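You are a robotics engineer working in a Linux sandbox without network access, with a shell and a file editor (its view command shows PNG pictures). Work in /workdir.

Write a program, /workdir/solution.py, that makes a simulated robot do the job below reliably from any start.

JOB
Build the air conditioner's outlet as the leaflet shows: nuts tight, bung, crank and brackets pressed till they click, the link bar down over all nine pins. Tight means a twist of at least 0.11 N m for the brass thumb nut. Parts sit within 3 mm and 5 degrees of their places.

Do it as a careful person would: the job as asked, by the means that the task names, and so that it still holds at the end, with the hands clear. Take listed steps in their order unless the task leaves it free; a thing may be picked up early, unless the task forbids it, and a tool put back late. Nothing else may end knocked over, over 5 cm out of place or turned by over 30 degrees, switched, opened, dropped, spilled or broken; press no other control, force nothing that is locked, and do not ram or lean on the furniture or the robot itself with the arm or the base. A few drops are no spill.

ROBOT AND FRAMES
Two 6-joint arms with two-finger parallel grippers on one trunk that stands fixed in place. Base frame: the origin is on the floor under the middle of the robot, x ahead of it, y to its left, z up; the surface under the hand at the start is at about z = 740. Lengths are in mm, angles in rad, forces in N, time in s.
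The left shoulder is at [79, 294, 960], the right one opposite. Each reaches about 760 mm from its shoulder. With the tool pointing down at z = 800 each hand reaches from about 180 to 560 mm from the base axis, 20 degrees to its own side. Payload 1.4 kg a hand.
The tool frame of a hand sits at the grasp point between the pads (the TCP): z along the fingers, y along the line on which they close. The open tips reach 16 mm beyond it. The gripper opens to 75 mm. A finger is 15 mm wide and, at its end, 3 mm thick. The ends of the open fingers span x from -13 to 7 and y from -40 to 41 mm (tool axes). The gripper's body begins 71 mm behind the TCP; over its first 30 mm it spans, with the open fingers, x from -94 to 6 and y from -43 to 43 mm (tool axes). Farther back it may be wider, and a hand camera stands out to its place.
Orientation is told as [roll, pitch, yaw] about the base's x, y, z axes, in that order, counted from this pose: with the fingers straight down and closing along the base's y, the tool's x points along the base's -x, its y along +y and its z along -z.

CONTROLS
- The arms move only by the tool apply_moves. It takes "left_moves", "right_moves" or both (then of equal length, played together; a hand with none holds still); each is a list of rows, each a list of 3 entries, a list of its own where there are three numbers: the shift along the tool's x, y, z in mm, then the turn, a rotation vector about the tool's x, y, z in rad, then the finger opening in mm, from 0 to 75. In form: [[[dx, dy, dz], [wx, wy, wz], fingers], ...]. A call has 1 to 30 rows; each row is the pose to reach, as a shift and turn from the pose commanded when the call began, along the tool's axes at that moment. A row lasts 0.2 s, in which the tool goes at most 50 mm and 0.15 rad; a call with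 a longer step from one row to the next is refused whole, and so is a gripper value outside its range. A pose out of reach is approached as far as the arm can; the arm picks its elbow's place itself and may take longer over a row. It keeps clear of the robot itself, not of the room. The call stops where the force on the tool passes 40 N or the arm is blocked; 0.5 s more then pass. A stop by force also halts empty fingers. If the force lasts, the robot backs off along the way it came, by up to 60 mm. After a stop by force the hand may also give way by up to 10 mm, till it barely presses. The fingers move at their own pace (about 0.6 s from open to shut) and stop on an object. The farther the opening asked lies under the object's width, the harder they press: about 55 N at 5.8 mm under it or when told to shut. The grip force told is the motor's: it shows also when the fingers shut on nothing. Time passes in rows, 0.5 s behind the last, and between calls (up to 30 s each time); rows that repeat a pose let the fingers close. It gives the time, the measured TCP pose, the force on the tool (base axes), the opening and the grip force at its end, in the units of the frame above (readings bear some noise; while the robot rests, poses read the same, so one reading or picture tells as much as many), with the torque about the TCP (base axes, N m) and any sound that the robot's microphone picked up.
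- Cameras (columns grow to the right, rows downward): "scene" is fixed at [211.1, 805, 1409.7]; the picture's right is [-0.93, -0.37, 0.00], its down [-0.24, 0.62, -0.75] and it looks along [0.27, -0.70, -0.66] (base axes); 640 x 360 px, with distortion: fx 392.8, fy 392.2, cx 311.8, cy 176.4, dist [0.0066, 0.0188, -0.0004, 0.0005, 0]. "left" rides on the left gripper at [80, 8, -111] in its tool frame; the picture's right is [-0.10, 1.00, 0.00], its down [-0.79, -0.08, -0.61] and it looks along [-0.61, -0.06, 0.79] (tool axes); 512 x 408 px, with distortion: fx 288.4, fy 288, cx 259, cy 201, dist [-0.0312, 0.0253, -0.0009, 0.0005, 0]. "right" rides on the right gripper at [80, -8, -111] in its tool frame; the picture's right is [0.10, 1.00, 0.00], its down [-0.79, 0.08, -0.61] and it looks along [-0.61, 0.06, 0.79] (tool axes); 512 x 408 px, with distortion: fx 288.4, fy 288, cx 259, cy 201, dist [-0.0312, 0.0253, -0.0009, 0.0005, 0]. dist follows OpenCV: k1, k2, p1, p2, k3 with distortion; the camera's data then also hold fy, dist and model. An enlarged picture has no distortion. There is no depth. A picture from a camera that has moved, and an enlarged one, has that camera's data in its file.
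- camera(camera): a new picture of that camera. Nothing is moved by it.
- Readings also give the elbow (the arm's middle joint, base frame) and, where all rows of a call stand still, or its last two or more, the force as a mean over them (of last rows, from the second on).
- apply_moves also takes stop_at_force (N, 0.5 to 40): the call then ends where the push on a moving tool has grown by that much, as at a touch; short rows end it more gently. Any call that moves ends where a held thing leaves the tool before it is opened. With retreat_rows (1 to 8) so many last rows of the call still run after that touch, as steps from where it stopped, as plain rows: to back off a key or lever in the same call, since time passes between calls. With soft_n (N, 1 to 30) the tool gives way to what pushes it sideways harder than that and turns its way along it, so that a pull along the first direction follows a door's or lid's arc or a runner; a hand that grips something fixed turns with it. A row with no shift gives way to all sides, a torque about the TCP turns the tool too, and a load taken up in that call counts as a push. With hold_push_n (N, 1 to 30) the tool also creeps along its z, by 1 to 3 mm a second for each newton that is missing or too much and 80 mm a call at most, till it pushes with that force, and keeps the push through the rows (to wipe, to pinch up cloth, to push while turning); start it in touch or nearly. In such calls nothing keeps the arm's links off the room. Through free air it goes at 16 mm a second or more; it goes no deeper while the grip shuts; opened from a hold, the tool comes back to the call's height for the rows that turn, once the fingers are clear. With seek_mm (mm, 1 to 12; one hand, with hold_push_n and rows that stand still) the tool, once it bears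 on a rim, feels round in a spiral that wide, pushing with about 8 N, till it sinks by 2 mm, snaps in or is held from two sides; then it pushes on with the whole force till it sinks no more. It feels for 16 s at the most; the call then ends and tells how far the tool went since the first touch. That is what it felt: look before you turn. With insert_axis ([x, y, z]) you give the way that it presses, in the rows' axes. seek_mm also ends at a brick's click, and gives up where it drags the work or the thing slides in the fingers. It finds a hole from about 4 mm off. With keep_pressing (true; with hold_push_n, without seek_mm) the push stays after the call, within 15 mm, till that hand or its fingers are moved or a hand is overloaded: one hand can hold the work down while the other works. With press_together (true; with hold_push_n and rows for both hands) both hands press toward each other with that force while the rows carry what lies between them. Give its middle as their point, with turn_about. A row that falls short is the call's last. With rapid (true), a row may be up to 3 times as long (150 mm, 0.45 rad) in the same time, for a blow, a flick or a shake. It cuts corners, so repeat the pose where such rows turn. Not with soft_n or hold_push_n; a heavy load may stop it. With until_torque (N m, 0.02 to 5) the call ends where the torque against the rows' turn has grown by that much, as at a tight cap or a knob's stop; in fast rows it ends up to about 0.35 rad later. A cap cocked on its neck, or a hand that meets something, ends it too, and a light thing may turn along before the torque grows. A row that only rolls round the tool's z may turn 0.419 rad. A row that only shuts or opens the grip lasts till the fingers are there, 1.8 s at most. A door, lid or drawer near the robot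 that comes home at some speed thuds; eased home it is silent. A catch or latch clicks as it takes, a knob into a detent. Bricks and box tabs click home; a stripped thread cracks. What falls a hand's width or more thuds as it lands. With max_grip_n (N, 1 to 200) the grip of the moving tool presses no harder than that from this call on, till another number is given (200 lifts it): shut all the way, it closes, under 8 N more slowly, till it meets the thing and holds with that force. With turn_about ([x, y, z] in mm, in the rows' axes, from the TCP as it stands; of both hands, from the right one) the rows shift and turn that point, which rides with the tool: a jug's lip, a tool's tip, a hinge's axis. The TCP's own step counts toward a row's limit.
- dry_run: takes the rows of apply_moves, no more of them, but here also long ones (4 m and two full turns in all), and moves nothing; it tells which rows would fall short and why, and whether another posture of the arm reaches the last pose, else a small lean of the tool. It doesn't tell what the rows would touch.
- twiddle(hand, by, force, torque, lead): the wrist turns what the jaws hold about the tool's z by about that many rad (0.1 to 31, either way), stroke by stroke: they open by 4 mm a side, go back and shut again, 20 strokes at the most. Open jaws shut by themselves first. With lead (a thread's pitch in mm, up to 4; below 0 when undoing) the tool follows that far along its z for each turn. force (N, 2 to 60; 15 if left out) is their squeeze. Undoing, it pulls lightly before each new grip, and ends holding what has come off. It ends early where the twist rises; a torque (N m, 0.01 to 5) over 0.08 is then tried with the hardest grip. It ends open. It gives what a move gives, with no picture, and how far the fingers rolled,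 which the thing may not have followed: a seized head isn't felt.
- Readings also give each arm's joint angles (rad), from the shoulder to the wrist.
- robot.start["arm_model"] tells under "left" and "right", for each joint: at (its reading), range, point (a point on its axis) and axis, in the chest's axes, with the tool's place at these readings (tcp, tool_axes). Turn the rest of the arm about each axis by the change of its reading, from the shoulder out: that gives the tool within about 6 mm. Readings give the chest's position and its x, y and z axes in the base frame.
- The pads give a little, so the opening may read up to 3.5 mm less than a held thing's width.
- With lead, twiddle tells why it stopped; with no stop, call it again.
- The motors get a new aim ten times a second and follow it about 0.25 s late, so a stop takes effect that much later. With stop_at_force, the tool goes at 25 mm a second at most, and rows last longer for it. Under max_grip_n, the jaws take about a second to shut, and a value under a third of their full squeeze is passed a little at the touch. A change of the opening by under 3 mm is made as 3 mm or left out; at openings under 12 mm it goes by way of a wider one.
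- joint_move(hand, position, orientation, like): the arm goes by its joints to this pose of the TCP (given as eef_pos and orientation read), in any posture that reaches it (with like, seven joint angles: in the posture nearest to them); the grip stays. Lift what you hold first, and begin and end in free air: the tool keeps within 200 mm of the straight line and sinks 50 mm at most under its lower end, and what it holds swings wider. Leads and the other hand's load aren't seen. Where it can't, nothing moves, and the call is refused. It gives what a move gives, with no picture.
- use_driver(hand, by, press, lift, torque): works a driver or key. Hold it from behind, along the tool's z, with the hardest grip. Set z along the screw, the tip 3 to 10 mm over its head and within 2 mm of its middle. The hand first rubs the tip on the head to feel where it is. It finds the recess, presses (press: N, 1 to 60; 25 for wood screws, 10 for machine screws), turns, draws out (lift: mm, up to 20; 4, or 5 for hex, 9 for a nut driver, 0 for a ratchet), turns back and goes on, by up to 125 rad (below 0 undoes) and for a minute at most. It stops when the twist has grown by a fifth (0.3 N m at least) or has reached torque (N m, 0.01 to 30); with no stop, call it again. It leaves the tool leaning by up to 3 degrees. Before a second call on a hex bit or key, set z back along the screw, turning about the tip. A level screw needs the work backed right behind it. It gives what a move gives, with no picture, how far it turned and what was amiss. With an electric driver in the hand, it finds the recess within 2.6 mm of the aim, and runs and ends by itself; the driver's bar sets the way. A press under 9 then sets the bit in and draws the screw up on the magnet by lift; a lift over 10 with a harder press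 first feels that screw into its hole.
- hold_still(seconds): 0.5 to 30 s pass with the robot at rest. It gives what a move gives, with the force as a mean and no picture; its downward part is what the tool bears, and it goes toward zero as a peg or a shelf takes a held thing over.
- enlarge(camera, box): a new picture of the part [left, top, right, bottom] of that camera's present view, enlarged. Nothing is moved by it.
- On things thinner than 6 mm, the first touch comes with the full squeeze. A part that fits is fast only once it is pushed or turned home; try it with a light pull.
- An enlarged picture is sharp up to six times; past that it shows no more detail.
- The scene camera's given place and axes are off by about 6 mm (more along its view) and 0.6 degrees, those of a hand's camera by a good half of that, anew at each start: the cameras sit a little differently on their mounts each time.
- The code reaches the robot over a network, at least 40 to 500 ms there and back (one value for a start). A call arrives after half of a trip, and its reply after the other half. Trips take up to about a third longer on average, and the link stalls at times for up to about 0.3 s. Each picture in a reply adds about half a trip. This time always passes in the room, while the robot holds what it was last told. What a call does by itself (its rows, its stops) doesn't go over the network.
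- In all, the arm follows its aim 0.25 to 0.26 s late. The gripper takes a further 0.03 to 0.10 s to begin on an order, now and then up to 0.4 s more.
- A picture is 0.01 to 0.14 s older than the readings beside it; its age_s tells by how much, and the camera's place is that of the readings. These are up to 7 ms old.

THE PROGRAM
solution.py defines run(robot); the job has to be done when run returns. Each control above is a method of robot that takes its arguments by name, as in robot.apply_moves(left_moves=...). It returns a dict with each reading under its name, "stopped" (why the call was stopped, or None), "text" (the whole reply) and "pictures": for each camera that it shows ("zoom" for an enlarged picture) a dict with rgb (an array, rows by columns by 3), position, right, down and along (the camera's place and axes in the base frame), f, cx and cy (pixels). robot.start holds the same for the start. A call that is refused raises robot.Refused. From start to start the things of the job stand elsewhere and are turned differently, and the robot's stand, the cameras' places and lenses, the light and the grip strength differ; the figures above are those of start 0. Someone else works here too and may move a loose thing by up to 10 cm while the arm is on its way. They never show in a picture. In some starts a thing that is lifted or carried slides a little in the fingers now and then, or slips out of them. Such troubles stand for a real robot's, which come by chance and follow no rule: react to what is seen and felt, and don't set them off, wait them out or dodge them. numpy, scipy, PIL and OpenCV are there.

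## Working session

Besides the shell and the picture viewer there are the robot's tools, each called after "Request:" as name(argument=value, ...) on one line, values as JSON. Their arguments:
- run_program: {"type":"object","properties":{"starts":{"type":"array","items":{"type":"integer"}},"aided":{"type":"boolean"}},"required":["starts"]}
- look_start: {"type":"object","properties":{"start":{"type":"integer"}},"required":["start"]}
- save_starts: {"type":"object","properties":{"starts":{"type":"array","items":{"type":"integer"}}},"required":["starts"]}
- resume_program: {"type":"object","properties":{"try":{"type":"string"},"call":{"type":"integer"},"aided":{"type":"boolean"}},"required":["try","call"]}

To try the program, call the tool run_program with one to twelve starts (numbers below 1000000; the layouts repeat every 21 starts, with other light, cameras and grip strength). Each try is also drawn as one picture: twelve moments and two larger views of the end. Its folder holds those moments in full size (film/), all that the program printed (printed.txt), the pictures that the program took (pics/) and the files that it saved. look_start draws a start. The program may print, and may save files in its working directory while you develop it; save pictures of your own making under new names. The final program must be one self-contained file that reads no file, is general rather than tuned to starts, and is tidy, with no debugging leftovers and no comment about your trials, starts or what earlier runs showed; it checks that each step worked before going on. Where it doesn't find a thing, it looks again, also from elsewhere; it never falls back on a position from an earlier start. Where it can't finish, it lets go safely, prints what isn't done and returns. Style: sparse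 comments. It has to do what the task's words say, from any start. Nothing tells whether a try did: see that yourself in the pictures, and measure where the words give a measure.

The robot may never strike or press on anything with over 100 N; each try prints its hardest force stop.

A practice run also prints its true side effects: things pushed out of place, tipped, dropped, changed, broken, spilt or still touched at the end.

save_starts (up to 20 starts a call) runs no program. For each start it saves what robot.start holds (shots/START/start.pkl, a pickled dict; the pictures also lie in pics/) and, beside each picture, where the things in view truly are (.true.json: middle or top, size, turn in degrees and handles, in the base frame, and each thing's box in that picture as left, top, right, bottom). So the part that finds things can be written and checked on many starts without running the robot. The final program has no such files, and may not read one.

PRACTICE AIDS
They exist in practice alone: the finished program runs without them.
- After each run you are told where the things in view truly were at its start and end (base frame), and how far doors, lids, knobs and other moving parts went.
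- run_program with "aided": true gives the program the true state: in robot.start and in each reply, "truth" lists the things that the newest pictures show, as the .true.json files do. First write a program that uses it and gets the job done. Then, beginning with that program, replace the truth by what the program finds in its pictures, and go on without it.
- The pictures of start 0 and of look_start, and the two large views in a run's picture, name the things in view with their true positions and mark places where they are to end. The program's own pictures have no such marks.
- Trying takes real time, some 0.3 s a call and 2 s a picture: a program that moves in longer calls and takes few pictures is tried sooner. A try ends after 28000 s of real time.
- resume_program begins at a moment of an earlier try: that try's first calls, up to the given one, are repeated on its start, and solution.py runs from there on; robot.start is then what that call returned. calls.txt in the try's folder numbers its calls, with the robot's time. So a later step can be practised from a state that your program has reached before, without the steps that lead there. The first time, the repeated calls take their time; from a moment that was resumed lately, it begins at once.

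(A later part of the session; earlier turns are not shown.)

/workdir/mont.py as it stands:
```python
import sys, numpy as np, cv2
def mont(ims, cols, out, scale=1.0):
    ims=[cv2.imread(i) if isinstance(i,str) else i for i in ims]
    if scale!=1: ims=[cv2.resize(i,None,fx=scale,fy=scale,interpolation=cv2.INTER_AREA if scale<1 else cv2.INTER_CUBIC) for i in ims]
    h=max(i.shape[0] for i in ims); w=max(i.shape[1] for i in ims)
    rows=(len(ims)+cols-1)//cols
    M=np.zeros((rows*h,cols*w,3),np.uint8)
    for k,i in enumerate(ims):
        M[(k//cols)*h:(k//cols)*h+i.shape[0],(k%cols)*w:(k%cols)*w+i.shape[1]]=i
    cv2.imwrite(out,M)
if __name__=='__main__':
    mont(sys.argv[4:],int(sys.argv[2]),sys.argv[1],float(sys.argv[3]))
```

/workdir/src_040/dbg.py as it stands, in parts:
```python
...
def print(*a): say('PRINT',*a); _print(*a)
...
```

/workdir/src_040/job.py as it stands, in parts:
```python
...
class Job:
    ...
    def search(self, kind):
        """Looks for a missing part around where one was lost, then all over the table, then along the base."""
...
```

```bash
cd /workdir && sed -n 1335,1468p runs/040_start118/out.txt | grep -v 'trim\|see base\|misfit' | cut -c1-170 | head -40; sed -n 820,872p runs/040_start118/out.txt | grep measure | cut -c1-150; grep -n 'measure crank\|measure motor' runs/040_start118/out.txt | cut -c1-150; python mont.py v/a.jpg 2 1.2 runs/040_start118/v300.jpg runs/040_start118/v301.jpg runs/040_start118/v307.jpg runs/040_start118/v308.jpg
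```

```text
2087 c1096 FIT link bar [-13.5  30.   60.8] cpu373
2094 c1099     v432 see link bar 0.68/122 s1 [-1.  -2.4 -0.3  0.  -1.7  0.1] BAD
2099 c1102  sort_out [313.5  13.8 759.3] y-90 t1
2099 c1102  sorted True [313.5  13.8 759.3] y-90 t1
2099 c1102     v433 see link bar 0.67/160 s1 [ 0.4 -1.7 -0.9  0.1 -2.   0.2] BAD
2120 c1105     v434 see link bar 0.97/122 s1 [-0.7 -2.   0.   0.2 -1.3  0.1] 
2125 c1108  sort_out [312.9  11.7 759.3] y-89 t0
2125 c1108  sorted True [312.9  11.7 759.3] y-89 t0
2125 c1108     v435 see link bar 0.67/164 s3 [ 1.5 -0.1 -0.7 -0.1 -0.4  0.1] BAD
2125 c1108  carry link bar left w14.0 cost4.7 from [312.4  47.4 772.8] y90 t30 to [534.7  29.9 813.7] y90 t30 base
2152 c1111     v436 see link bar 0.96/175 s3 [ 0.8  0.6 -0.6  0.   0.8  0. ] 
2155 c1113     v437 see link bar 0.94/191 s2 [-0.1  0.3 -0.5  0.2  0.2 -0. ] 
2158 c1115     v438 see link bar 0.88/188 s3 [ 0.7 -0.2 -0.1  0.1 -0.1  0.1] 
2163 c1119     v439 held link bar 0.87/131 s2 [-0.4 -0.1  0.5  0.4 -0.1 -0.3] 
2163 c1119  picked inhand [-0.3 -0.   0.9  0.3 -0.2 -0.1]
2163 c1119  place w 12.9 58.2
2169 c1123     v441 held link bar 0.92/131 s2 [ 1.   0.1 -1.3  1.   0.5 -0.3] 
2169 c1123      at [ 0.1  2.3 36.6] [0.5 1.1 0. ] F [ 2.  -0.5  0.3]
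2172 c1125     v442 held link bar 0.95/131 s1 [ 0.2  0.  -0.1  0.2  0.1 -0. ] 
2172 c1125      at [-1.   0.3 13.2] [ 0.1  0.3 -0.3] F [ 2.7 -0.9  0.1]
2175 c1127     v443 held link bar 0.96/131 s0 [ 0.1  0.  -0.1  0.   0.   0. ] 
2175 c1127      at [-0.7  0.8 12.2] [ 0.1 -0.  -0. ] F [ 5.7 -2.6 -0.8]
2178 c1129     v444 held link bar 0.93/131 s0 [ 0.1  0.  -0.1  0.1  0.  -0. ] 
2178 c1129      at [ 7.4 -3.2 10.6] [-0.8 -1.9 -0. ] F [ 3.3 -1.   5.3]
2185 c1134     v446 held link bar 0.93/132 s0 [ 0.  -0.  -0.1  0.1 -0.   0. ] 
2185 c1134      at [-0.3 -0.1 13.9] [0.  0.1 0. ] F [0.8 0.9 0.4]
2194 c1137     v447 held link bar 0.96/131 s0 [ 0.   0.  -0.1  0.1 -0.  -0. ] 
2194 c1137      at [ 6.  -4.4 10.1] [-1.2 -1.4 -0.2] F [ 3.8 -1.6  5.2]
2202 c1142     v449 held link bar 0.92/131 s0 [ 0.  -0.  -0.1  0.1 -0.   0. ] 
2202 c1142      at [-0.8  0.6 13.3] [0.3 0.3 0.1] F [ 4.  -1.5 -0.6]
2210 c1145     v450 held link bar 0.92/131 s0 [ 0.  -0.  -0.1  0.1  0.   0. ] 
2210 c1145      at [0.6 0.3 4. ] [ 0.1 -0.  -0.1] F [ 1.8 -1.6  1.4]
2212 c1146  placed F [ 2.7 -1.   2.3]
2212 c1146    release w 12.9
2216 c1150     v452 see link bar 0.98/164 s3 [ 0.8  2.4  1.6  0.2  0.  -0.2] 
2216 c1150  measure link bar [-15.5  30.8  62.3] [-0.   0.2 -0.2] ray [-8.4 -0.   5.5] base [505.4 -20.4] -89.7
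2216 c1150 FITTED link bar base [505.4 -20.4 739.6] y-90 t0
2216 c1150 ALIGN
2223 c1154     v454 see vane 0.78/78 s0 [-0.1  0.1  0.5 -0.1 -0.2 -0.7] 
2223 c1154  measure vane [-65.1  13.    5.4] [ 0.2 -0.1 -0.7] ray [-0.1 -5.7  8.2] base [505.3 -20.7] -89.5
1500 c756  measure vane [-64.8  13.1   4.9] [ 0.1  0.2 -1.6] ray [ 5.5 -0.4  8.4] base [506.3 -19.4] -89.8
1500 c758  measure vane [-105.    12.8    5. ] [0.1 0.2 0.2] ray [ 6.6 -0.3  7.5] base [506.1 -19.4] -89.8
1500 c760  measure vane None ray [ 7.4 -0.3  6.7] base [506.  -19.4] -89.8
1512 c764  measure vane [-145.4   13.1    4.8] [-0.2  0.2 -0. ] ray [-0.  -4.4  9. ] base [505.8 -19.4] -89.7
1512 c766  measure vane [-185.1   13.3    4. ] [-0.6  0.   0.2] ray [ 1.7 -4.3  8.9] base [505.6 -19.4] -89.7
1521 c770  measure vane [95.2 13.2  4.9] [-0.2 -0.2 -0.3] ray [-2.8 -7.3  6.2] base [503.5 -19.2] -89.5
1521 c772  measure vane [55.1 13.3  5. ] [-0.2 -0.1 -0.7] ray [-0.9 -7.6  6.4] base [503.4 -19.1] -89.5
1521 c774  measure vane [15.5 13.   5. ] [-0.1 -0.1 -0.2] ray [ 1.  -7.6  6.4] base [503.5 -18.9] -89.5
1530 c778  measure vane [-24.5  12.7   5.3] [ 0.1 -0.   0.1] ray [-0.1 -5.7  8.2] base [504.6 -19.8] -89.7
158: 264 c145  measure motor [157.7  13.3   4.2] [ 0.2 -0.   0.5] ray [-4.3  0.9  9. ] base [507.6 -22. ] -88.9
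421: 949 c438  measure motor [157.2  12.8   4.6] [-0.2 -0.1  0.8] ray [5.8 0.2 8.2] base [507.3 -19.9] -89.7
491:1044 c501  measure crank [157.3  12.5  26.3] [ 0.1 -0.2 -0.8] ray [ 0.  -5.2  8.5] base [509.2 -20.5] -90.0
```

View /workdir/v/a.jpg

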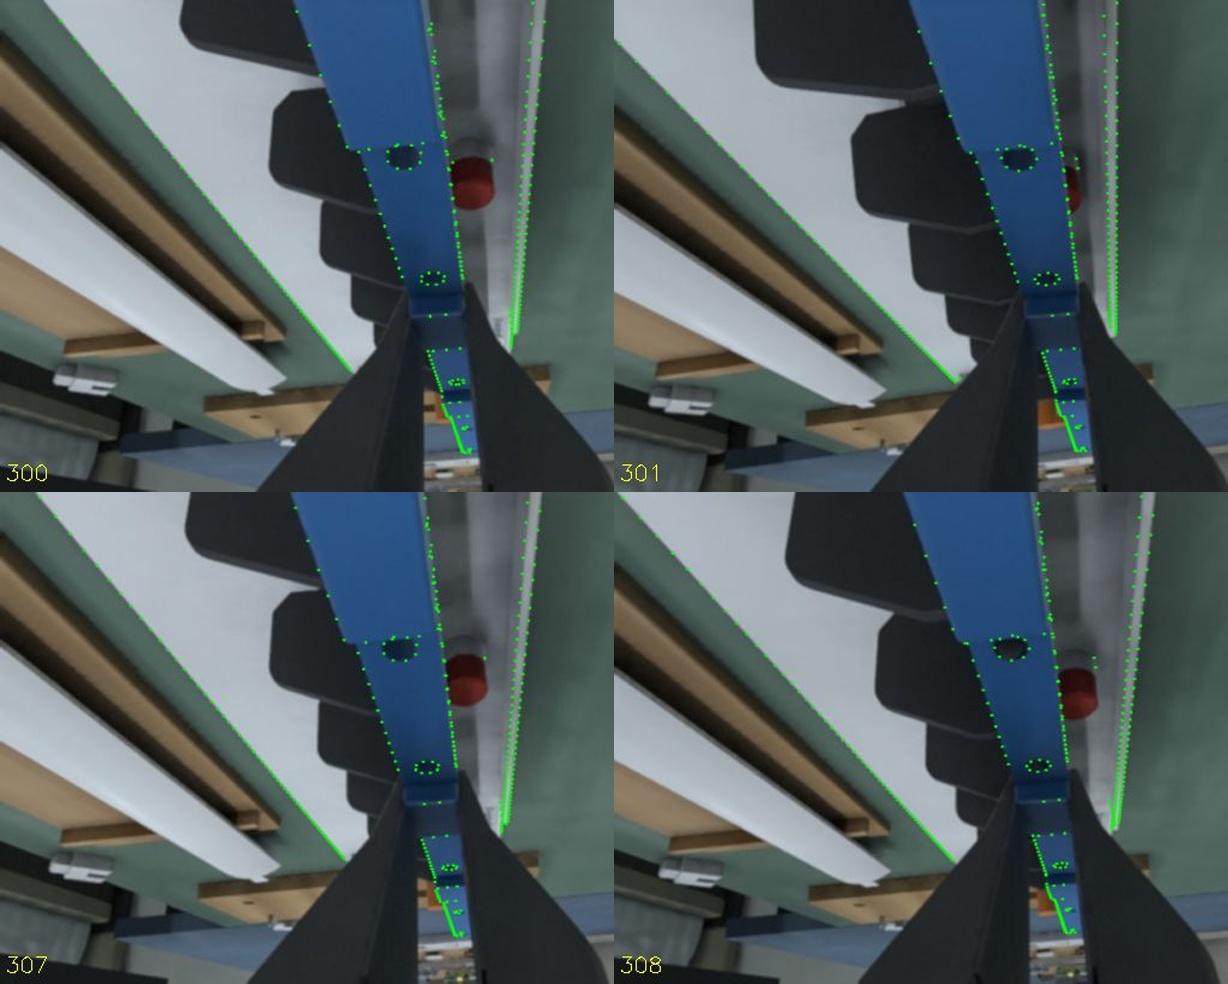

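```bash
cd /workdir && grep 'measure vane\|measure link\|ALIGN\|FIT link\|FIT brack\|FIT louvre\|turn \|measure crank' runs/040_start124/out.txt | tail -42 | cut -c1-120; grep -n 'ENTRY\|entry\|LEFT_AT' src/parts.py src/plan.py | head -20
```

```text
1344 c636  measure vane [-65.4  12.9   5.1] [ 0.1  0.  -0.1] ray [-0.1 -8.6  5.1] base [518.2  29.9] -88.0
1395 c665  measure vane [-104.8   12.8    5.3] [ 0.1  0.  -0.2] ray [-0.  -5.3  8.5] base [519.1  31.1] -87.8
1455 c701  measure vane [-145.2   12.8    5.3] [0.  0.1 0.2] ray [ 0.  -5.3  8.5] base [519.5  32. ] -87.8
1502 c730  measure vane [-184.8   12.7    5.3] [0.  0.1 0.2] ray [ 0.  -5.3  8.5] base [519.6  32.3] -87.8
1563 c760  measure vane [94.6 12.9  5.2] [ 0.2 -0.   0.4] ray [ 0.  -7.7  6.3] base [517.8  31.1] -88.0
1623 c793  measure vane [54.8 12.8  5.2] [0.3 0.  0. ] ray [-0.  -6.8  7.3] base [517.8  30.2] -87.8
1676 c821  measure vane [15.3 13.4  5.5] [-0.1  0.1  0.4] ray [ 2.9 -0.3  9.6] base [519.6  30.3] -87.9
1775 c876  measure vane [-25.   12.8   5.3] [ 0.2 -0.  -0. ] ray [ 0.  -5.9  8.1] base [519.2  30.7] -87.8
1775 c878  measure vane [-65.4  12.8   4.9] [-0.3  0.   0. ] ray [ 2.  -5.8  7.9] base [519.   30.5] -87.8
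1775 c880  measure vane [-105.2   12.8    5.2] [-0.1  0.1 -0. ] ray [ 3.7 -5.5  7.5] base [519.   30.1] -87.7
1784 c884  measure vane [-145.4   12.7    5.2] [0.3 0.1 0.2] ray [-0.2 -5.7  8.2] base [519.9  31.1] -87.8
1784 c886  measure vane [-184.9   12.7    5.1] [-0.1  0.1  0.3] ray [ 1.6 -5.6  8.1] base [520.   31.3] -87.8
1793 c890  measure vane [94.7 12.6  5.3] [ 0.1 -0.2  0.1] ray [-2.6 -6.3  7.3] base [519.6  31. ] -87.7
1793 c892  measure vane [54.8 12.6  5.2] [ 0.2 -0.   0. ] ray [-0.8 -6.6  7.5] base [519.6  31. ] -87.7
1793 c894  measure vane [15.1 13.2  5.3] [0.1 0.  0.3] ray [ 1.1 -6.6  7.5] base [519.5  31.2] -87.7
1803 c898  measure vane [-25.3  12.8   5.3] [ 0.3 -0.  -0. ] ray [-0.3 -5.6  8.3] base [519.5  30.7] -87.8
1803 c898 FIT link bar [-13.5  30.   60.8] cpu265
1893 c946  measure link bar [-15.9  30.6  62.2] [ 0.2  0.  -0.1] ray [-8.5  0.1  5.3] base [520.1  30.3] -87.9
1893 c946 ALIGN
1893 c948  measure vane [-64.1  12.5   3.2] [-0.  -1.5 -0.2] ray [-5.7  0.9  8.1] base [520.1  29.9] -87.9
1902 c952  measure vane [-105.4   12.9    5.4] [0.3 0.1 0.7] ray [-0.2 -5.6  8.3] base [519.9  30.9] -87.7
1902 c954  measure vane [-145.2   12.9    5.3] [-0.1 -0.   0.7] ray [ 1.6 -5.5  8.2] base [520.1  30.9] -87.7
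1902 c956  measure vane [-185.4   12.7    5.4] [-0.6 -0.2  1. ] ray [ 3.2 -5.3  7.8] base [520.1  30.9] -87.7
1916 c960  measure vane [94.7 12.9  5.1] [-0.3 -0.1  0.1] ray [-3.  -7.3  6.2] base [519.   30.4] -87.7
1916 c962  measure vane [54.7 12.9  5.2] [-0.1 -0.   0.2] ray [-1.1 -7.6  6.5] base [519.   30.5] -87.7
1916 c964  measure vane [15.2 13.   5.5] [ 0.2 -0.   0.7] ray [ 0.8 -7.6  6.5] base [518.9  30.7] -87.7
1929 c968  measure vane [-25.1  12.9   5.4] [ 0.3 -0.   2.5] ray [-0.3 -5.6  8.3] base [518.7  29.3] -88.0
1929 c968 ALIGNED True
1929 c968 FIT bracket [-195.   -39.     4.7] cpu299
2163 c1070 FIT bracket [195.  -39.    4.7] cpu364
2269 c1136 FIT louvre [  0.  -39.   26.9] cpu375
2341 c1172  measure link bar [-14.5  31.1  61.2] [0.6 0.  0.1] ray [-6.8 -5.5  4.8] base [517.5  30.4] -87.9
2341 c1172 ALIGN
2341 c1174  measure vane [-64.9  13.2   5.2] [-0.1 -0.5  0.1] ray [-5.2 -5.   7. ] base [517.4  30.4] -87.9
2341 c1176  measure vane [-104.9   13.1    5.2] [-0.4  0.2  0.6] ray [-4.  -5.3  7.5] base [517.4  30.4] -87.9
2341 c1178  measure vane [-144.9   13.1    5.1] [-0.5  0.2  0.7] ray [-2.6 -5.6  7.9] base [517.3  30.5] -87.9
2341 c1180  measure vane [-185.2   13.     5.4] [-0.2  0.   0.7] ray [-1.  -5.8  8.1] base [517.2  30.4] -87.9
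2387 c1184  measure vane [94.8 13.1  5.1] [-0.6  0.   0.1] ray [-3.  -7.3  6.1] base [516.8  29.6] -87.8
2387 c1186  measure vane [54.7 13.1  5.2] [-0.4  0.   0.2] ray [-1.2 -7.6  6.4] base [516.6  29.6] -87.8
2387 c1188  measure vane [15.8 13.1  5.5] [1.  0.1 3.1] ray [ 0.8 -7.6  6.4] base [516.6  29.7] -87.8
2399 c1192  measure vane [-25.   13.    5.4] [ 0.1 -0.   2.5] ray [-0.2 -5.6  8.2] base [516.7  28.9] -87.9
2399 c1192 ALIGNED True
src/parts.py:197:Task = collections.namedtuple('Task', 'kind seat entry')
src/parts.py:198:TASKS = [Task(kind, seat, entry) for kind, seats, entry in STEPS for seat in seats]
src/plan.py:130:LEFT_AT = {BUNG: -1.5, MOTOR: 1.5, NUT: 5.0, CRANK: -1.0, VANE: 1.0, BAR: 1.0, BRACKET: -1.5, LOUVRE: 1.0}
src/plan.py:212:Site = collections.namedtuple('Site', 'T anchor entry cost')
src/plan.py:415:                    served = self.grippable(thing, raised(self.world(goal), LEFT_AT[thing.kind]))
src/plan.py:428:                    goal = Site(task.seat, scene.base, task.entry, 0)
src/plan.py:515:                if relief.over(p[p[:, 2] > p[:, 2].min() + s.entry + 3.5], 1) > 0]
src/plan.py:529:        home = home._replace(cost=9 * (kind is VANE and not home.entry and was[2, 2] > 0.9) - 0.5)
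src/plan.py:541:        return options[:1] + [o for o in options[1:] if not o.site.entry][:1]
src/plan.py:612:            last, last_like = self.prices(relief, kind, raised(end, LEFT_AT[kind]), weight=weight)
```

```bash
cd /workdir && cat src/parts.py
```

```text
# ---------------------------------------------------------------- what the things look like

ACROSS = rot_z(math.pi / 2) @ rot_x(math.pi / 2)
RAIL_Y, RAIL_TOP = 13.0, 15.0
VANE_X = [-185.0 + 40 * i for i in range(8)]
STUD_X = (132.0, 184.0)
MOTOR_X = 158.0
DRAIN = (-20.0, 42.0)
SOCKETS = ((-195.0, -39.0), (195.0, -39.0))
LABEL = block(118, 203, 28, 60, 4.2, 4.3)
MOTOR_HOLE = (45.0, 0.0)
BAR_HOLES = [-171.5 + 40 * i for i in range(8)] + [171.5]
VANE_NESTS = [(x, y) for x in (-120, -40, 40, 120) for y in (-22, 22)]


def base_shape():
    solids = [block(-205, 205, -63, 63.3, 3.9, 4.2), block(-205, 111.9, 2, 24, 4.2, RAIL_TOP),
              block(-205, 111.7, 60.2, 63.35, 4.2, 22.4), rod(9.1, 4.2, 13.1, DRAIN)]
    holes = [level(circle(4.3, 16, (x, RAIL_Y)), RAIL_TOP) for x in VANE_X] + [level(circle(5.2, 20, DRAIN), 13.1)]
    for x, y in SOCKETS:
        solids.append(block(x - 9, x + 9, y - 15.9, y + 15.9, 4.2, 15, 2))
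        holes.append(level(oblong(x - 4.3, x + 4.3, y - 10.3, y + 10.3), 15))
    for x in STUD_X:
        solids += [rod(5.9, 4.2, 22, (x, RAIL_Y)), turned([(2.55, 22), (2.55, 37), (2.0, 37.9)], (x, RAIL_Y))]
    return Shape(solids, holes, 2.5)


def vane_shape():
    blade = np.array([[21.3, 12.1], [21.3, 55.6], [1.9, 55.6], [-22.8, 43.7], [-24.85, 39.5], [-24.85, 19.2],
                      [-19.9, 12.1]])
    return Shape([turned([(2.7, 0), (3.88, 1.3), (3.88, 9.85)]), rod(9, 9.85, 11.85),
                  moved(ACROSS, slab(blade, -1.24, 1.24)), rod(4.6, 52.4, 55.8, (0, 17)),
                  turned([(2.18, 55.8), (2.18, 64.1), (0.5, 67)], (0, 17))], step=1.2)


def crank_shape():
    return Shape([rod(6.5, 0, 35), block(-4.7, 4.7, 0, 21.6, 29.2, 34.99, 4),
                  turned([(2.2, 35), (2.2, 43), (0.6, 46)], (0, 17))], step=1)


def bracket_shape():
    tenon = [level(oblong(d - 4, 4 - d, d - 10, 10 - d), z) for d, z in ((1.35, 0), (0, 1.3), (0, 10.25))]
    prongs = [[level(oblong(d - 5.9, 5.9 - d, y + d - 4.8, y + 4.8 - d), z)
               for d, z in ((0, 22.2), (0, 32.9), (2.1, 35))]
              for y in (10.2, -10.2)]
    return Shape([tenon, block(-5.9, 5.9, -15, 15, 10.25, 22.2)] + prongs, step=1)


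def motor_shape():
    round_end, square_end = oblong(-33, 33, -7, 7, 6), oblong(-33, 33, -7, 7, 3.5)
    plate = np.vstack([round_end[:5], square_end[5:15], round_end[15:]])
    return Shape([turned([(13.3, 0), (14.1, 1.1), (14.1, 19.4)]), slab(plate, 19.0, 19.4),
                  turned([(2.41, 19.4), (2.41, 30.6), (1.9, 31.1)])],
                 [level(circle(3.17, 16, (x, 0)), 19.4) for x in (-26, 26)], step=1)


def bung_shape():
    return Shape([turned([(3.9, 0), (4.95, 1.1), (4.95, 7.5)]), turned([(8.5, 7.5), (8.5, 17.6), (7.5, 18.6)])], step=1)


def nut_shape():
    return Shape([rod(6.3, 0, 4.75), turned([(9.92, 4.75), (9.92, 13.05), (9.2, 14)])],
                 [level(circle(2.8, 16), 14)], step=1)


def bar_shape():
    blocks = [block(x - 11.7, x + 11.7, -6.9, 6.9, 4.9, 10.6) for x in (-111.5, -31.5, 48.5)]
    return Shape([block(-180, 180, -7, 7, 0, 4.9, 3.5)] + blocks,
                 [level(circle(2.93, 16, (x, 0)), 4.9) for x in BAR_HOLES])


def louvre_shape():
    y = np.linspace(1, -1, 9)
    section = np.vstack([np.column_stack([21 * y, 1.1 + 7.5 * (1 - y * y)]), [[-21, 0], [21, 0]]])
    return Shape([moved(ACROSS, slab(section, -186, 186)), block(186, 203, -5, 5, 0, 6),
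                  block(-203, -186, -5, 5, 0, 6)])


def rack_shape():
    return Shape([block(-150, 150, -62, 62, 0, 7.5)] + [block(x - 2.5, x + 2.5, -60, 60, 7.5, 18) for x in (-120, 120)],
                 step=4)


def vane_block_shape():
    return Shape([block(-150, 150, -45, 45, 0, 15)], [level(circle(4.4, 16, p), 15) for p in VANE_NESTS], step=3)


def parts_block_shape():
    holes = [circle(5.5, 16, (-115, 25)), circle(14.8, 24, MOTOR_HOLE)]
    holes += [oblong(104.5, 125.5, y - 4.5, y + 4.5) for y in (-25, 25)]
    return Shape([block(-150, 150, -52, 52, 0, 15, 2.5), rod(2.4, 15, 25, (-115, -25))],
                 [level(h, 15) for h in holes], step=3, well=level(holes[1], 15))


def finger_solids(opening):
    """Each finger as tip, middle and root, in the tool's axes."""
    solids = []
    for side in (1, -1):
        def ring(z, x0, x1, y0, y1):
            return level(oblong(x0, x1, *sorted(side * (opening / 2 + 0.14 + y) for y in (y0, y1))), z)
        knee, middle = ring(-11.4, -26.2, 6.8, 0, 7.5), ring(-33, -49.1, 7.3, 2.6, 16)
        solids += [[knee, ring(15, -6.3, 7, 0, 2.7), ring(16, -3.1, 5.6, 0, 2.4)], [middle, knee],
                   [ring(-54, -84, 7.5, 4, 25), middle]]
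    return solids


def gripper_solids(opening):
    reach = max(opening / 2 + 28, 44)
    return finger_solids(opening) + [block(-96, 8, -reach, reach, -72, -52), block(-96, 8, -46, 46, -92, -72)]


def leaflet_shape():
    return Shape([moved(rot_x(-29 * DEG), block(-210, 210, 0, 1, 0, 297))], step=8)


BEAM = Shape([block(-80, 165, y, y + 43, 793, 853) for y in range(-430, 430, 43)], step=500)
MAT, DARK, PALE, WOOD, BRASS, ORANGE, RED, BLUE = range(1, 9)


class Kind:
    """A sort of thing. ups are the directions in it that can point up when it is at rest, propped those that
    can while it leans on something, turn is the angle after which it looks the same (0: round), and blur and
    scale_blur tell how far one picture's fit may be off (mm and degrees; share of the distance)."""

    def __init__(self, name, shape, colour, count=1, ups=((0, 0, 1),), turn=360, dark=0, propped=(),
                 blur=(0.1, 0.1, 0.1, 0.7, 0.7, 0.5), scale_blur=0.006):
        self.name, self.shape, self.colour, self.count, self.turn = name, shape, colour, count, turn
        self.blur, self.scale_blur, self.dark = vec(*blur), scale_blur, dark
        self.low, self.high = shape.corners.min(0), shape.corners.max(0)
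        self.middle, self.radius = (self.low + self.high) / 2, np.linalg.norm(self.high - self.low) / 2
        self.rests = [self.rest(up) for up in ups]
        self.propped = [self.rest(up) for up in propped]
        self.leanings = [self.set_down(turn(a * DEG) @ pose(R=rest[:3, :3]))
                         for rest in self.rests for turn in (rot_x, rot_y) for a in (-25, 25)] + self.propped

    def rest(self, up):
        return self.set_down(pose(R=Rotation.align_vectors([UP], [unit(vec(*up))])[0].as_matrix()))

    def set_down(self, R):
        """The pose with that turn in which it rests over the origin."""
        return shift(*-apply(R, self.middle)[:2], -apply(R, self.shape.corners)[:, 2].min()) @ R


LARGE = dict(blur=(0.12, 0.12, 0.12, 0.06, 0.06, 0.03), scale_blur=0.001)
LONG = dict(blur=(0.1, 0.1, 0.1, 0.15, 0.15, 0.03), scale_blur=0.001)
ROUGH = dict(blur=(0.5, 0.5, 0.5, 0.2, 0.2, 0.2))
ANY_WAY = ((0, 0, 1), (1, 0, 0), (0, 0, -1))
BASE = Kind('base', base_shape(), PALE, **LARGE)
LEAFLET = Kind('leaflet', leaflet_shape(), PALE, blur=(3, 3, 3, 1, 1, 1), scale_blur=0.02)
RACK = Kind('rack', rack_shape(), WOOD, turn=180, **ROUGH)
VANE_BLOCK = Kind('vane block', vane_block_shape(), WOOD, turn=180, blur=(0.2, 0.2, 0.2, 0.1, 0.1, 0.1),
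                  scale_blur=0.003)
PARTS_BLOCK = Kind('parts block', parts_block_shape(), WOOD, **ROUGH)
BAR = Kind('link bar', bar_shape(), BLUE, **LONG)
LOUVRE = Kind('louvre', louvre_shape(), PALE, turn=180, **LONG)
BUNG = Kind('bung', bung_shape(), RED, ups=ANY_WAY + ((0.88, 0, 0.48),), turn=0)
MOTOR = Kind('motor', motor_shape(), PALE, propped=((0.2, 1, 0), (-0.2, 1, 0), (0.33, 0, -0.94)))
NUT = Kind('nut', nut_shape(), BRASS, 2, ANY_WAY + ((0.8, 0, 0.6),), turn=0)
CRANK = Kind('crank', crank_shape(), ORANGE,
             ups=[(0, 0, 1)] + [(math.sin(a * DEG), math.cos(a * DEG), 0) for a in (96, -96, 60, -60, 30, -30, 0)] +
             [(0, -0.89, 0.46), (0, 0.42, -0.89)])
VANE = Kind('vane', vane_shape(), DARK, 8, ((0, 0, 1), (0.98, 0.13, -0.15), (-0.98, 0.13, -0.15)), dark=1,
            propped=[(x, y, 0) for x in (-0.6, 0, 0.6) for y in (-1, 1)])
BRACKET = Kind('bracket', bracket_shape(), PALE, 2, ANY_WAY + ((0, 1, 0),), turn=180)
SMALL = (BUNG, NUT, CRANK, BRACKET, MOTOR, VANE)
CLICKING = (BUNG, CRANK, BRACKET)
KINDS = SMALL + (BASE, LEAFLET, RACK, VANE_BLOCK, PARTS_BLOCK, BAR, LOUVRE)
BOARDS = {BASE: 4.2, RACK: 7.5, VANE_BLOCK: 15.0, PARTS_BLOCK: 15.0}
# Places in a board at which parts rest at another height: x, y, radius and that height.
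HOLLOWS = {BASE: [(x, RAIL_Y, 12, RAIL_TOP) for x in VANE_X] + [(x, RAIL_Y, 6, 28.3) for x in STUD_X] +
                 [(MOTOR_X, RAIL_Y, 12, 28.0), (*DRAIN, 5, 9.5)] + [(x, y, 10, 7.5) for x, y in SOCKETS],
           VANE_BLOCK: [(x, y, 6, 5.0) for x, y in VANE_NESTS],
           PARTS_BLOCK: [(-115, 25, 7, 7.5), (*MOTOR_HOLE, 15, 4.0), (115, 25, 10, 4.7), (115, -25, 10, 4.7)]}


class Thing:
    def __init__(self, kind, T=None, seat=None):
        self.kind, self.T, self.seat, self.worth = kind, T, seat, 0.0
        self.held = self.lodged = self.fast = False

    def middle(self):
        return apply(self.T, self.kind.middle)


# The leaflet's steps: the part, its places on the base, and how far it goes in from the first touch.
STEPS = ((BUNG, [shift(*DRAIN, 5.6)], 7.5),
         (MOTOR, [shift(MOTOR_X, RAIL_Y, 3.9)], 15.8),
         (NUT, [shift(x, RAIL_Y, 23.3) for x in STUD_X], 14.6),
         (CRANK, [shift(MOTOR_X, RAIL_Y, 25.6)], 9.3),
         (VANE, [shift(x, RAIL_Y, 5) for x in VANE_X[3::-1]], 10.0),
         (VANE, [shift(x, RAIL_Y, 5) for x in VANE_X[:3:-1]], 10.0),
         (BAR, [shift(-13.5, RAIL_Y + 17, 60.8)], 11.2),
         (BRACKET, [shift(x, y, 4.7) for x, y in SOCKETS], 10.3),
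         (LOUVRE, [shift(0, SOCKETS[0][1], 26.9)], 12.8))
Task = collections.namedtuple('Task', 'kind seat entry')
TASKS = [Task(kind, seat, entry) for kind, seats, entry in STEPS for seat in seats]
```

```bash
cd /workdir && cat > /tmp/barstat.py <<'E'
import glob,re
for f in sorted(glob.glob('runs/03[5-8]_start*/out.txt')+glob.glob('runs/040_start*/out.txt')):
    L=open(f).read().split('\n'); on=False; out=[]; cur=None
    for l in L:
        if 'FIT link bar' in l: on=True; continue
        if 'FITTED link bar' in l: on=False
        if not on: continue
        if ' carry link bar' in l: cur=[re.search(r'bar (\w+) ',l).group(1), re.search(r'to \[[^\]]*\] (y\S+ t\S+)',l).group(1)]; out.append(cur)
        m=re.search(r' at \[([^\]]*)\] \[([^\]]*)\] F \[([^\]]*)\]',l)
        if m and cur is not None:
            p=[float(x) for x in m.group(1).split()]
            if p[2]<11.6: cur.append(p[2])
        if 'measure link bar' in l and cur is not None: cur.append('x'+(re.search(r'bar \[ *(\S+)',l) or [0,'None'])[1])
    print(f[5:-8],out)
E
python /tmp/barstat.py | cut -c1-200
```

```text
035_start107 [['left', 'y176 t45', 4.2, -0.0, 0.0, 0.1, 'x-13.7']]
035_start84 [['left', 'y92 t20', 2.5, 1.3, 'x-14.8']]
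035_start85 [['left', 'y89 t0', 2.9, 1.5, 'x-13.9']]
035_start88 [['right', 'y89 t10', 7.8, 7.5, 7.4, 7.2, 9.5, 11.0, 2.7, 1.5, 1.2, 1.2, 'x-12.5', 'x-13.1']]
035_start90 [['right', 'y-92 t20', 3.1, 1.3, 0.9, 1.1, 'x-12.7']]
035_start91 [['left', 'y94 t35', 7.1, 4.0, 1.3, 0.9, 0.7, 'x-13.4']]
035_start92 [['left', 'y92 t5', 4.1, 1.6, 'x-13.6']]
035_start93 [['left', 'y90 t15', 2.8, 1.1, 0.9, 0.9, 'x-14.3']]
035_start94 [['right', 'y-90 t5', 3.2, 1.3, 'x-13.7']]
035_start95 [['left', 'y87 t0', 1.5, 0.6, 0.8, 'x-13.7']]
035_start96 []
035_start97 [['left', 'y88 t30', 6.3, 4.3, 3.3, 1.4, 1.2, 'x-13.8']]
036_start100 [['left', 'y89 t30', 4.3, 'x-14.4']]
036_start101 [['left', 'y175 t25', 1.2, 'x-13.2']]
036_start102 [['left', 'y89 t0', 3.9, 'x-13.8']]
036_start103 [['left', 'y92 t30', 10.3, 6.9, 3.3, 'x-15.9']]
036_start104 [['left', 'y-91 t15', 4.5, 2.2, 'x-13.7']]
036_start105 [['left', 'y91 t20', 5.1, 'x-14.1']]
036_start106 [['left', 'y89 t0', 4.8, 'x-15.1']]
036_start88 [['right', 'y90 t10', 3.6, 'x-12.5']]
036_start93 [['left', 'y91 t15', 4.4, 'x-13.7']]
036_start96 [['left', 'y-90 t20', 3.0, 'x-13.2']]
036_start98 [['left', 'y-92 t15', 4.9, 'x-13.4']]
036_start99 [['left', 'y-89 t30', 8.2, 3.7, 'x-13.8']]
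037_start0 []
037_start1 []
037_start10 []
037_start11 []
037_start12 []
037_start13 []
037_start14 []
037_start16 [['left', 'y90 t25'], ['left', 'y-90 t5', 2.3, 'x-13.5']]
037_start5 []
037_start6 []
037_start8 []
037_start9 []
038_start0 []
038_start108 [['right', 'y84 t20', 3.3, 'x-14.4']]
038_start109 [['right', 'y90 t10', 3.6, 'x-12.6']]
038_start110 [['left', 'y84 t15', 3.8, 'x-14.6']]
038_start111 [['right', 'y-90 t25', 3.9, 'x-13.1']]
038_start112 [['right', 'y94 t25', 3.7, 'x-13.7']]
038_start113 [['left', 'y93 t5', 2.7, 'x-14.1']]
038_start114 [['right', 'y178 t15'], ['left', 'y89 t15', 3.1, 'x-14.7']]
038_start115 [['right', 'y-96 t10', 4.0, 'x-13.4']]
038_start116 [['left', 'y87 t0', 3.3, 'x-13.3']]
038_start117 [['left', 'y-88 t20', 2.5, 'x-13.3']]
038_start128 [['right', 'y175 t40', 9.3, 10.0, 7.6, 4.2, 'x-13.2']]
040_start118 [['left', 'y90 t30', 10.4, 10.6, 6.5, 11.3, 10.3, 10.5, 10.3, 11.1, 10.4, 8.2], ['left', 'y90 t30', 10.6, 10.1, 4.0, 'x-15.5']]
040_start119 [['left', 'y-92 t15', 3.8, 'x-13.5']]
040_start120 [['left', 'y-91 t30', 10.2, 10.7, 4.0, 'x-14.3']]
040_start121 [['left', 'y89 t25', 4.4, 'x-13.9']]
040_start122 [['left', 'y-89 t20', 2.1, 'x-13.7']]
040_start123 [['left', 'y90 t0', 2.5, 'x-14.2']]
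040_start124 [['left', 'y92 t30', 10.2, 10.2, 3.9, 'x-15.9']]
040_start125 [['left', 'y-92 t15', 6.1, 2.5, 'x-12.5']]
040_start126 [['left', 'y-88 t15', 2.9, 'x-14.2']]
040_start127 [['left', 'y90 t0', 4.4, 'x-13.6']]
040_start129 [['right', 'y85 t15', 11.2, 3.7, 'x-13.8']]
040_start130 [['right', 'y90 t10', 10.2, 10.2, 10.3, 3.9, 'x-14.9']]
```

```bash
cd /workdir && cat src/kin.py src/arm.py
```

```text
import collections
import contextlib
import copy
import functools
import itertools
import math
import numpy as np
import cv2
from scipy.spatial.transform import Rotation

DEG = math.pi / 180
TABLE = 740.0
MM_DEG = np.array([1, 1, 1, DEG, DEG, DEG])
UP = np.array([0.0, 0.0, 1.0])
SIDE = {'left': 1.0, 'right': -1.0}


# ---------------------------------------------------------------- poses

def vec(*a):
    return np.array(a, float)


def unit(v):
    return v / max(np.linalg.norm(v), 1e-12)


def wrap(a, period=2 * math.pi):
    return (a + period / 2) % period - period / 2


def pose(p=(0, 0, 0), R=None):
    T = np.eye(4)
    T[:3, 3] = p
    if R is not None:
        T[:3, :3] = R
    return T


def shift(x=0.0, y=0.0, z=0.0):
    return pose((x, y, z))


def rot_x(a):
    c, s = math.cos(a), math.sin(a)
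    return np.array([[1, 0, 0, 0], [0, c, -s, 0], [0, s, c, 0], [0, 0, 0, 1.0]])


def rot_y(a):
    c, s = math.cos(a), math.sin(a)
    return np.array([[c, 0, s, 0], [0, 1, 0, 0], [-s, 0, c, 0], [0, 0, 0, 1.0]])


def rot_z(a):
    c, s = math.cos(a), math.sin(a)
    return np.array([[c, -s, 0, 0], [s, c, 0, 0], [0, 0, 1, 0], [0, 0, 0, 1.0]])


def inv(T):
    return pose(-T[:3, :3].T @ T[:3, 3], T[:3, :3].T)


def apply(T, pts):
    return np.asarray(pts, float) @ T[:3, :3].T + T[:3, 3]


def exp(x):
    return pose(x[:3], cv2.Rodrigues(np.array(x[3:6], float))[0])


def log(T):
    return np.concatenate([T[:3, 3], Rotation.from_matrix(T[:3, :3]).as_rotvec()])


def gap(A, B):
    d = log(inv(A) @ B)
    return np.linalg.norm(d[:3]), np.linalg.norm(d[3:])


def between(A, B, step, turn):
    """Poses that lead from A to B in steps of at most that many mm and rad."""
    d = log(inv(A) @ B)
    n = int(max(np.linalg.norm(d[:3]) / step, np.linalg.norm(d[3:]) / turn)) + 1
    return [A @ exp(d * (i + 1) / n) for i in range(n)]


def heading(T):
    return math.atan2(T[1, 0], T[0, 0])


def raised(T, dz):
    return shift(z=dz) @ T


def tilt(T):
    return math.acos(min(abs(T[2, 2]), 1))


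DOWN = rot_y(math.pi)


def aimed(p, yaw=0.0, pitch=0.0, roll=0.0):
    """A tool pose, in degrees from pointing straight down; pitch lowers the camera's side."""
    return pose(p) @ rot_z(yaw * DEG) @ rot_y(-pitch * DEG) @ rot_x(roll * DEG) @ DOWN


# ---------------------------------------------------------------- kinematics

Q_LOW = vec(-2.58, -1.536, 0.24, -1.536, -1.536, -2.059)
Q_HIGH = vec(2.58, 2.059, 3.054, 1.536, 1.536, 2.059)
UPPER, FORE, BEND = 264.0, math.hypot(245, 60), math.atan2(60, 245)
# Stretched farther than this, the arm's friction reads as a large force.
LEAST_BEND = 0.29


def root(hand):
    return vec(60, 300 * SIDE[hand], 960)


def shoulder_distance(hand, p):
    return np.linalg.norm((p - root(hand))[:2])


def nearest_hand(p):
    return 'left' if p[1] > 0 else 'right'


def frames(hand, q):
    a = pose(root(hand)) @ rot_z(q[0])
    b = a @ shift(x=20) @ rot_y(q[1])
    c = b @ shift(z=UPPER) @ rot_y(q[2])
    d = c @ shift(-60, 0, 245) @ rot_y(q[3])
    e = d @ shift(z=74) @ rot_x(q[4])
    f = e @ rot_z(q[5])
    return a, b, c, d, e, f, f @ shift(44, 0, 166.3)


def forward(hand, q):
    return frames(hand, q)[-1]


def joints(hand, T):
    """Joint angles that give the tool pose or poses T; where it is too far, the nearly stretched arm."""
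    w = T[..., :3, 3] - 166.3 * T[..., :3, 2] - 44 * T[..., :3, 0] - root(hand)
    q1 = np.arctan2(w[..., 1], w[..., 0])
    c, s = np.cos(q1)[..., None], np.sin(q1)[..., None]
    ahead, aside, up = c * T[..., 0, :3] + s * T[..., 1, :3], c * T[..., 1, :3] - s * T[..., 0, :3], T[..., 2, :3]
    pitch = np.arctan2(ahead[..., 2], up[..., 2]) % (2 * math.pi)
    r = np.hypot(w[..., 0], w[..., 1]) - 20 - 74 * np.sin(pitch)
    z = w[..., 2] - 74 * np.cos(pitch)
    e = np.arccos(np.clip((r * r + z * z - UPPER ** 2 - FORE ** 2) / (2 * UPPER * FORE), -1, math.cos(LEAST_BEND)))
    q2 = np.arctan2(r, z) - np.arctan2(FORE * np.sin(e), UPPER + FORE * np.cos(e))
    return np.stack([q1, q2, e + BEND, pitch - q2 - e - BEND, -np.arcsin(np.clip(aside[..., 2], -1, 1)),
                     np.arctan2(aside[..., 0], aside[..., 1])], -1)


def slack(q):
    """How far (rad) a posture is from the nearest joint limit or the stretched arm."""
    room = np.minimum(q - Q_LOW, Q_HIGH - q)
    room[..., 2] = np.minimum(1.8 * (math.cos(LEAST_BEND) - np.cos(q[..., 2] - BEND)), Q_HIGH[2] - q[..., 2])
    return room.min(-1)


def read_joints(hand, reply):
    a = reply[hand + '_joint angles']
    s = -SIDE[hand]
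    return vec(s * a[0], a[1], a[3], a[4], s * (a[5] - math.pi / 2), s * a[6])


def read_pose(hand, reply):
    R = Rotation.from_euler('xyz', reply[hand + '_orientation']).as_matrix()
    return pose(reply[hand + '_eef_pos'], R) @ DOWN


def camera_pose(picture):
    axes = np.array([picture['right'], picture['down'], picture['along']]).T
    return pose(picture['position'], Rotation.from_matrix(axes).as_matrix())


# ---------------------------------------------------------------- one arm

STIFFNESS = vec(300, 420, 380, 14, 13, 10.2)
SCATTER = np.diag((vec(0.6, 0.6, 0.9, 0.25, 0.25, 0.25) * MM_DEG) ** 2)
PLAY, NEAR_ENOUGH = 0.0025, 0.0007


class Arm:
    """Moves one hand to true poses and takes its pictures.

    The first joint has play: read and sent tell where its link stands, and its motor is led by that much."""

    def __init__(self, robot, hand, belief):
        self.robot, self.hand, self.belief = robot, hand, belief
        self.clicked = self.dropped = False
        self.link = read_joints(hand, robot.start)[0]
        self.note(robot.start)
        self.sent, self.lead, self.doubt = self.read, self.ahead, 2 * SCATTER
        self.opening = 75.0
        self.held = None

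    def note(self, reply):
        self.reply = reply
        self.clicked |= 'snap' in reply['text']
        self.dropped |= 'left the tool' in reply['text']
        read, self.q = read_pose(self.hand, reply), read_joints(self.hand, reply)
        motor = joints(self.hand, read)[0]
        self.q[0] = self.link = np.clip(self.link, motor - PLAY, motor + PLAY)
        self.ahead = motor - self.link
        self.read = self.spun(read, -self.ahead)
        self.width = reply[self.hand + '_opening']
        self.force = vec(*reply[self.hand + '_force'])

    def spun(self, T, angle):
        return about(root(self.hand), vec(0, 0, 0, 0, 0, angle)) @ T

    def pose(self):
        return self.read @ self.belief.error(self.hand, self.q)

    def aim(self, T):
        """The pose to command so that the hand truly comes to T."""
        q = self.q
        for _ in range(4):
            R = T @ inv(self.belief.error(self.hand, q))
            q = joints(self.hand, R)
        return forward(self.hand, q)

    def play(self, poses, opening=None, **how):
        """Commands these poses, a row each; says whether the hand got through them."""
        if opening is not None:
            self.opening = float(min(max(opening, 0), 75))
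        poses = [T for A, B in zip([self.sent] + poses, poses) for T in between(A, B, 45, 0.14)]
        for chunk in (poses[i:i + 30] for i in range(0, len(poses), 30)):
            origin, steps, link = self.spun(self.sent, self.lead), [], self.link
            self.lead = 0.0
            for T, turn in zip(chunk, joints(self.hand, np.array(chunk))[:, 0]):
                if abs(turn - link) > NEAR_ENOUGH:
                    if (turn - link) * self.lead < 0:
                        self.link = link
                    self.lead, link = math.copysign(PLAY, turn - link), turn
                steps.append(log(inv(origin) @ self.spun(T, self.lead)))
            for a, b in zip(steps, steps[1:]):
                turn = np.linalg.norm(b[3:])
                if turn > 2 and a[3:] @ b[3:] < 0:
                    b[3:] *= 1 - 2 * math.pi / turn
            rows = [[s[:3].tolist(), s[3:].tolist(), self.opening] for s in steps]
            self.note(self.robot.apply_moves(**{self.hand + '_moves': rows}, **how))
            if self.reply['stopped'] or 'out of reach' in self.reply['text']:
                self.sent, self.lead, self.doubt = self.read, self.ahead, 4 * SCATTER
                return not self.reply['stopped'] and gap(self.read, chunk[-1])[0] < 3
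            J = carried(np.eye(3), self.sent[:3, 3], chunk[-1][:3, 3])
            self.sent, self.doubt = chunk[-1], J @ self.doubt @ J.T + 0.02 * SCATTER
        return True

    def trim(self):
        """Rows count from the last command, which isn't told; a hand at rest in free air shows it."""
        read = self.spun(self.read, self.ahead - self.lead)
        miss = np.concatenate([(read - self.sent)[:3, 3], log(read @ inv(self.sent))[3:]])
        if miss @ np.linalg.solve(self.doubt + SCATTER, miss) > 50:
            self.doubt = self.doubt + np.outer(miss, miss)
        gain = self.doubt @ np.linalg.inv(self.doubt + SCATTER)
        self.sent = about(self.sent[:3, 3], gain @ miss) @ self.sent
        self.doubt = self.doubt - gain @ self.doubt

    def stir(self, T, rows):
        """Rows that barely move: the motors close in on their aim only while it changes."""
        return [raised(T, 0.1 * (i % 2)) for i in range(rows, 0, -1)][1:] + [T] if rows else []

    def line(self, T, step=25.0, stir=0, opening=None, **how):
        B = self.aim(T)
        return self.play(between(self.sent, B, step, step / 150) + self.stir(B, stir), opening, **how)

    def swing(self, qs, stir=0, opening=None):
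        """Goes by the joints through the postures qs."""
        poses, qa = [], joints(self.hand, self.sent)
        for qb in qs:
            tenths = [forward(self.hand, q) for q in np.linspace(qa, qb, 11)]
            far, turn = np.max([gap(a, b) for a, b in zip(tenths, tenths[1:])], 0)
            n = int(max(far / 4.0, turn / 0.0135)) + 1
            poses += [forward(self.hand, qa + (qb - qa) * (i + 1) / n) for i in range(n)]
            qa = qb
        return not poses or self.play(poses + self.stir(poses[-1], stir), opening)

    def fingers(self, opening, rows=1, **how):
        return self.play([self.sent] * rows, opening, **how)

    def leverage(self, q, point):
        """The joints' torques for a push of one newton straight down at the point."""
        _, points, axes = joint_lines(self.hand, q)
        return -np.cross(axes, point - points)[:, 2] / 1000

    def press(self, point, most, travel):
        """Pushes straight down at the point, ever harder, till a snap is heard. Joints and links give
        way aslant, so each joint is led on by as much as it will yield."""
        rest, flex = self.sent, self.belief.flex(self.hand)
        torque = self.leverage(joints(self.hand, rest), point)
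        local = apply(inv(self.pose()), point)
        drive, sunk, push = 0.0, 0.0, max(self.force[2], 0)

        def lean(wanted):
            nonlocal drive, push
            drive += 0.6 * (wanted - push)
            ok = self.swing([joints(self.hand, raised(rest, -sunk)) + torque * (drive / STIFFNESS + wanted * flex)])
            push = max(self.force[2], 0)
            return ok

        for _ in range(30):
            if self.clicked or push > most or not lean(min(push + 6, most + 2)):
                break
            true = forward(self.hand, joints(self.hand, self.read) - torque * push * flex)
            sunk = np.clip(apply(rest, local)[2] - apply(true, local)[2], 0, travel)
        if not self.reply['stopped']:
            for _ in range(6):
                if push > 3.5:
                    lean(max(push - 15, 0) * 0.8)
        return self.clicked

    def sees(self, p):
        local = apply(inv(self.pose() @ self.belief.mount(self.hand)), p)
        return 60 < local[2] < 260 and (np.abs(local[:2]) < vec(0.65, 0.5) * local[2]).all()

    def look(self, points=None, most=5.0):
        """A picture; with points, one enlarged as far as they all stay in it."""
        zoom = 1.0
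        if points is not None:
            local = apply(inv(self.pose() @ self.belief.mount(self.hand)), points)
            uv = np.clip(local[:, :2] / np.maximum(local[:, 2:], 20) * self.lens[0] + self.lens[1], 0, self.lens[2])
            zoom = min(most, (self.lens[2] / (np.ptp(uv, axis=0) + 1)).min())
        if zoom < 1.25:
            picture = self.robot.camera(camera=self.hand)['pictures'][self.hand]
        else:
            half = self.lens[2] / 2 / zoom
            middle = np.clip((uv.min(0) + uv.max(0)) / 2, half, self.lens[2] - half)
            box = np.concatenate([middle - half, middle + half]).tolist()
            picture = self.robot.enlarge(camera=self.hand, box=box)['pictures']['zoom']
        view = View(picture, self.belief.mount(self.hand))
        view.hand, view.q, view.read, view.opening, view.load = self.hand, self.q, self.read, self.width, self.held
        view.blocked = silhouette(gripper_solids(self.width), view, np.eye(4), 2 + zoom)
        self.belief.move_to(self.hand, self.q)
        view.T = self.belief.camera(view)
        return view

    @property
    def lens(self):
        picture = self.robot.start['pictures'][self.hand]
        return picture['f'], vec(picture['cx'], picture['cy']), vec(*picture['rgb'].shape[1::-1])
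```

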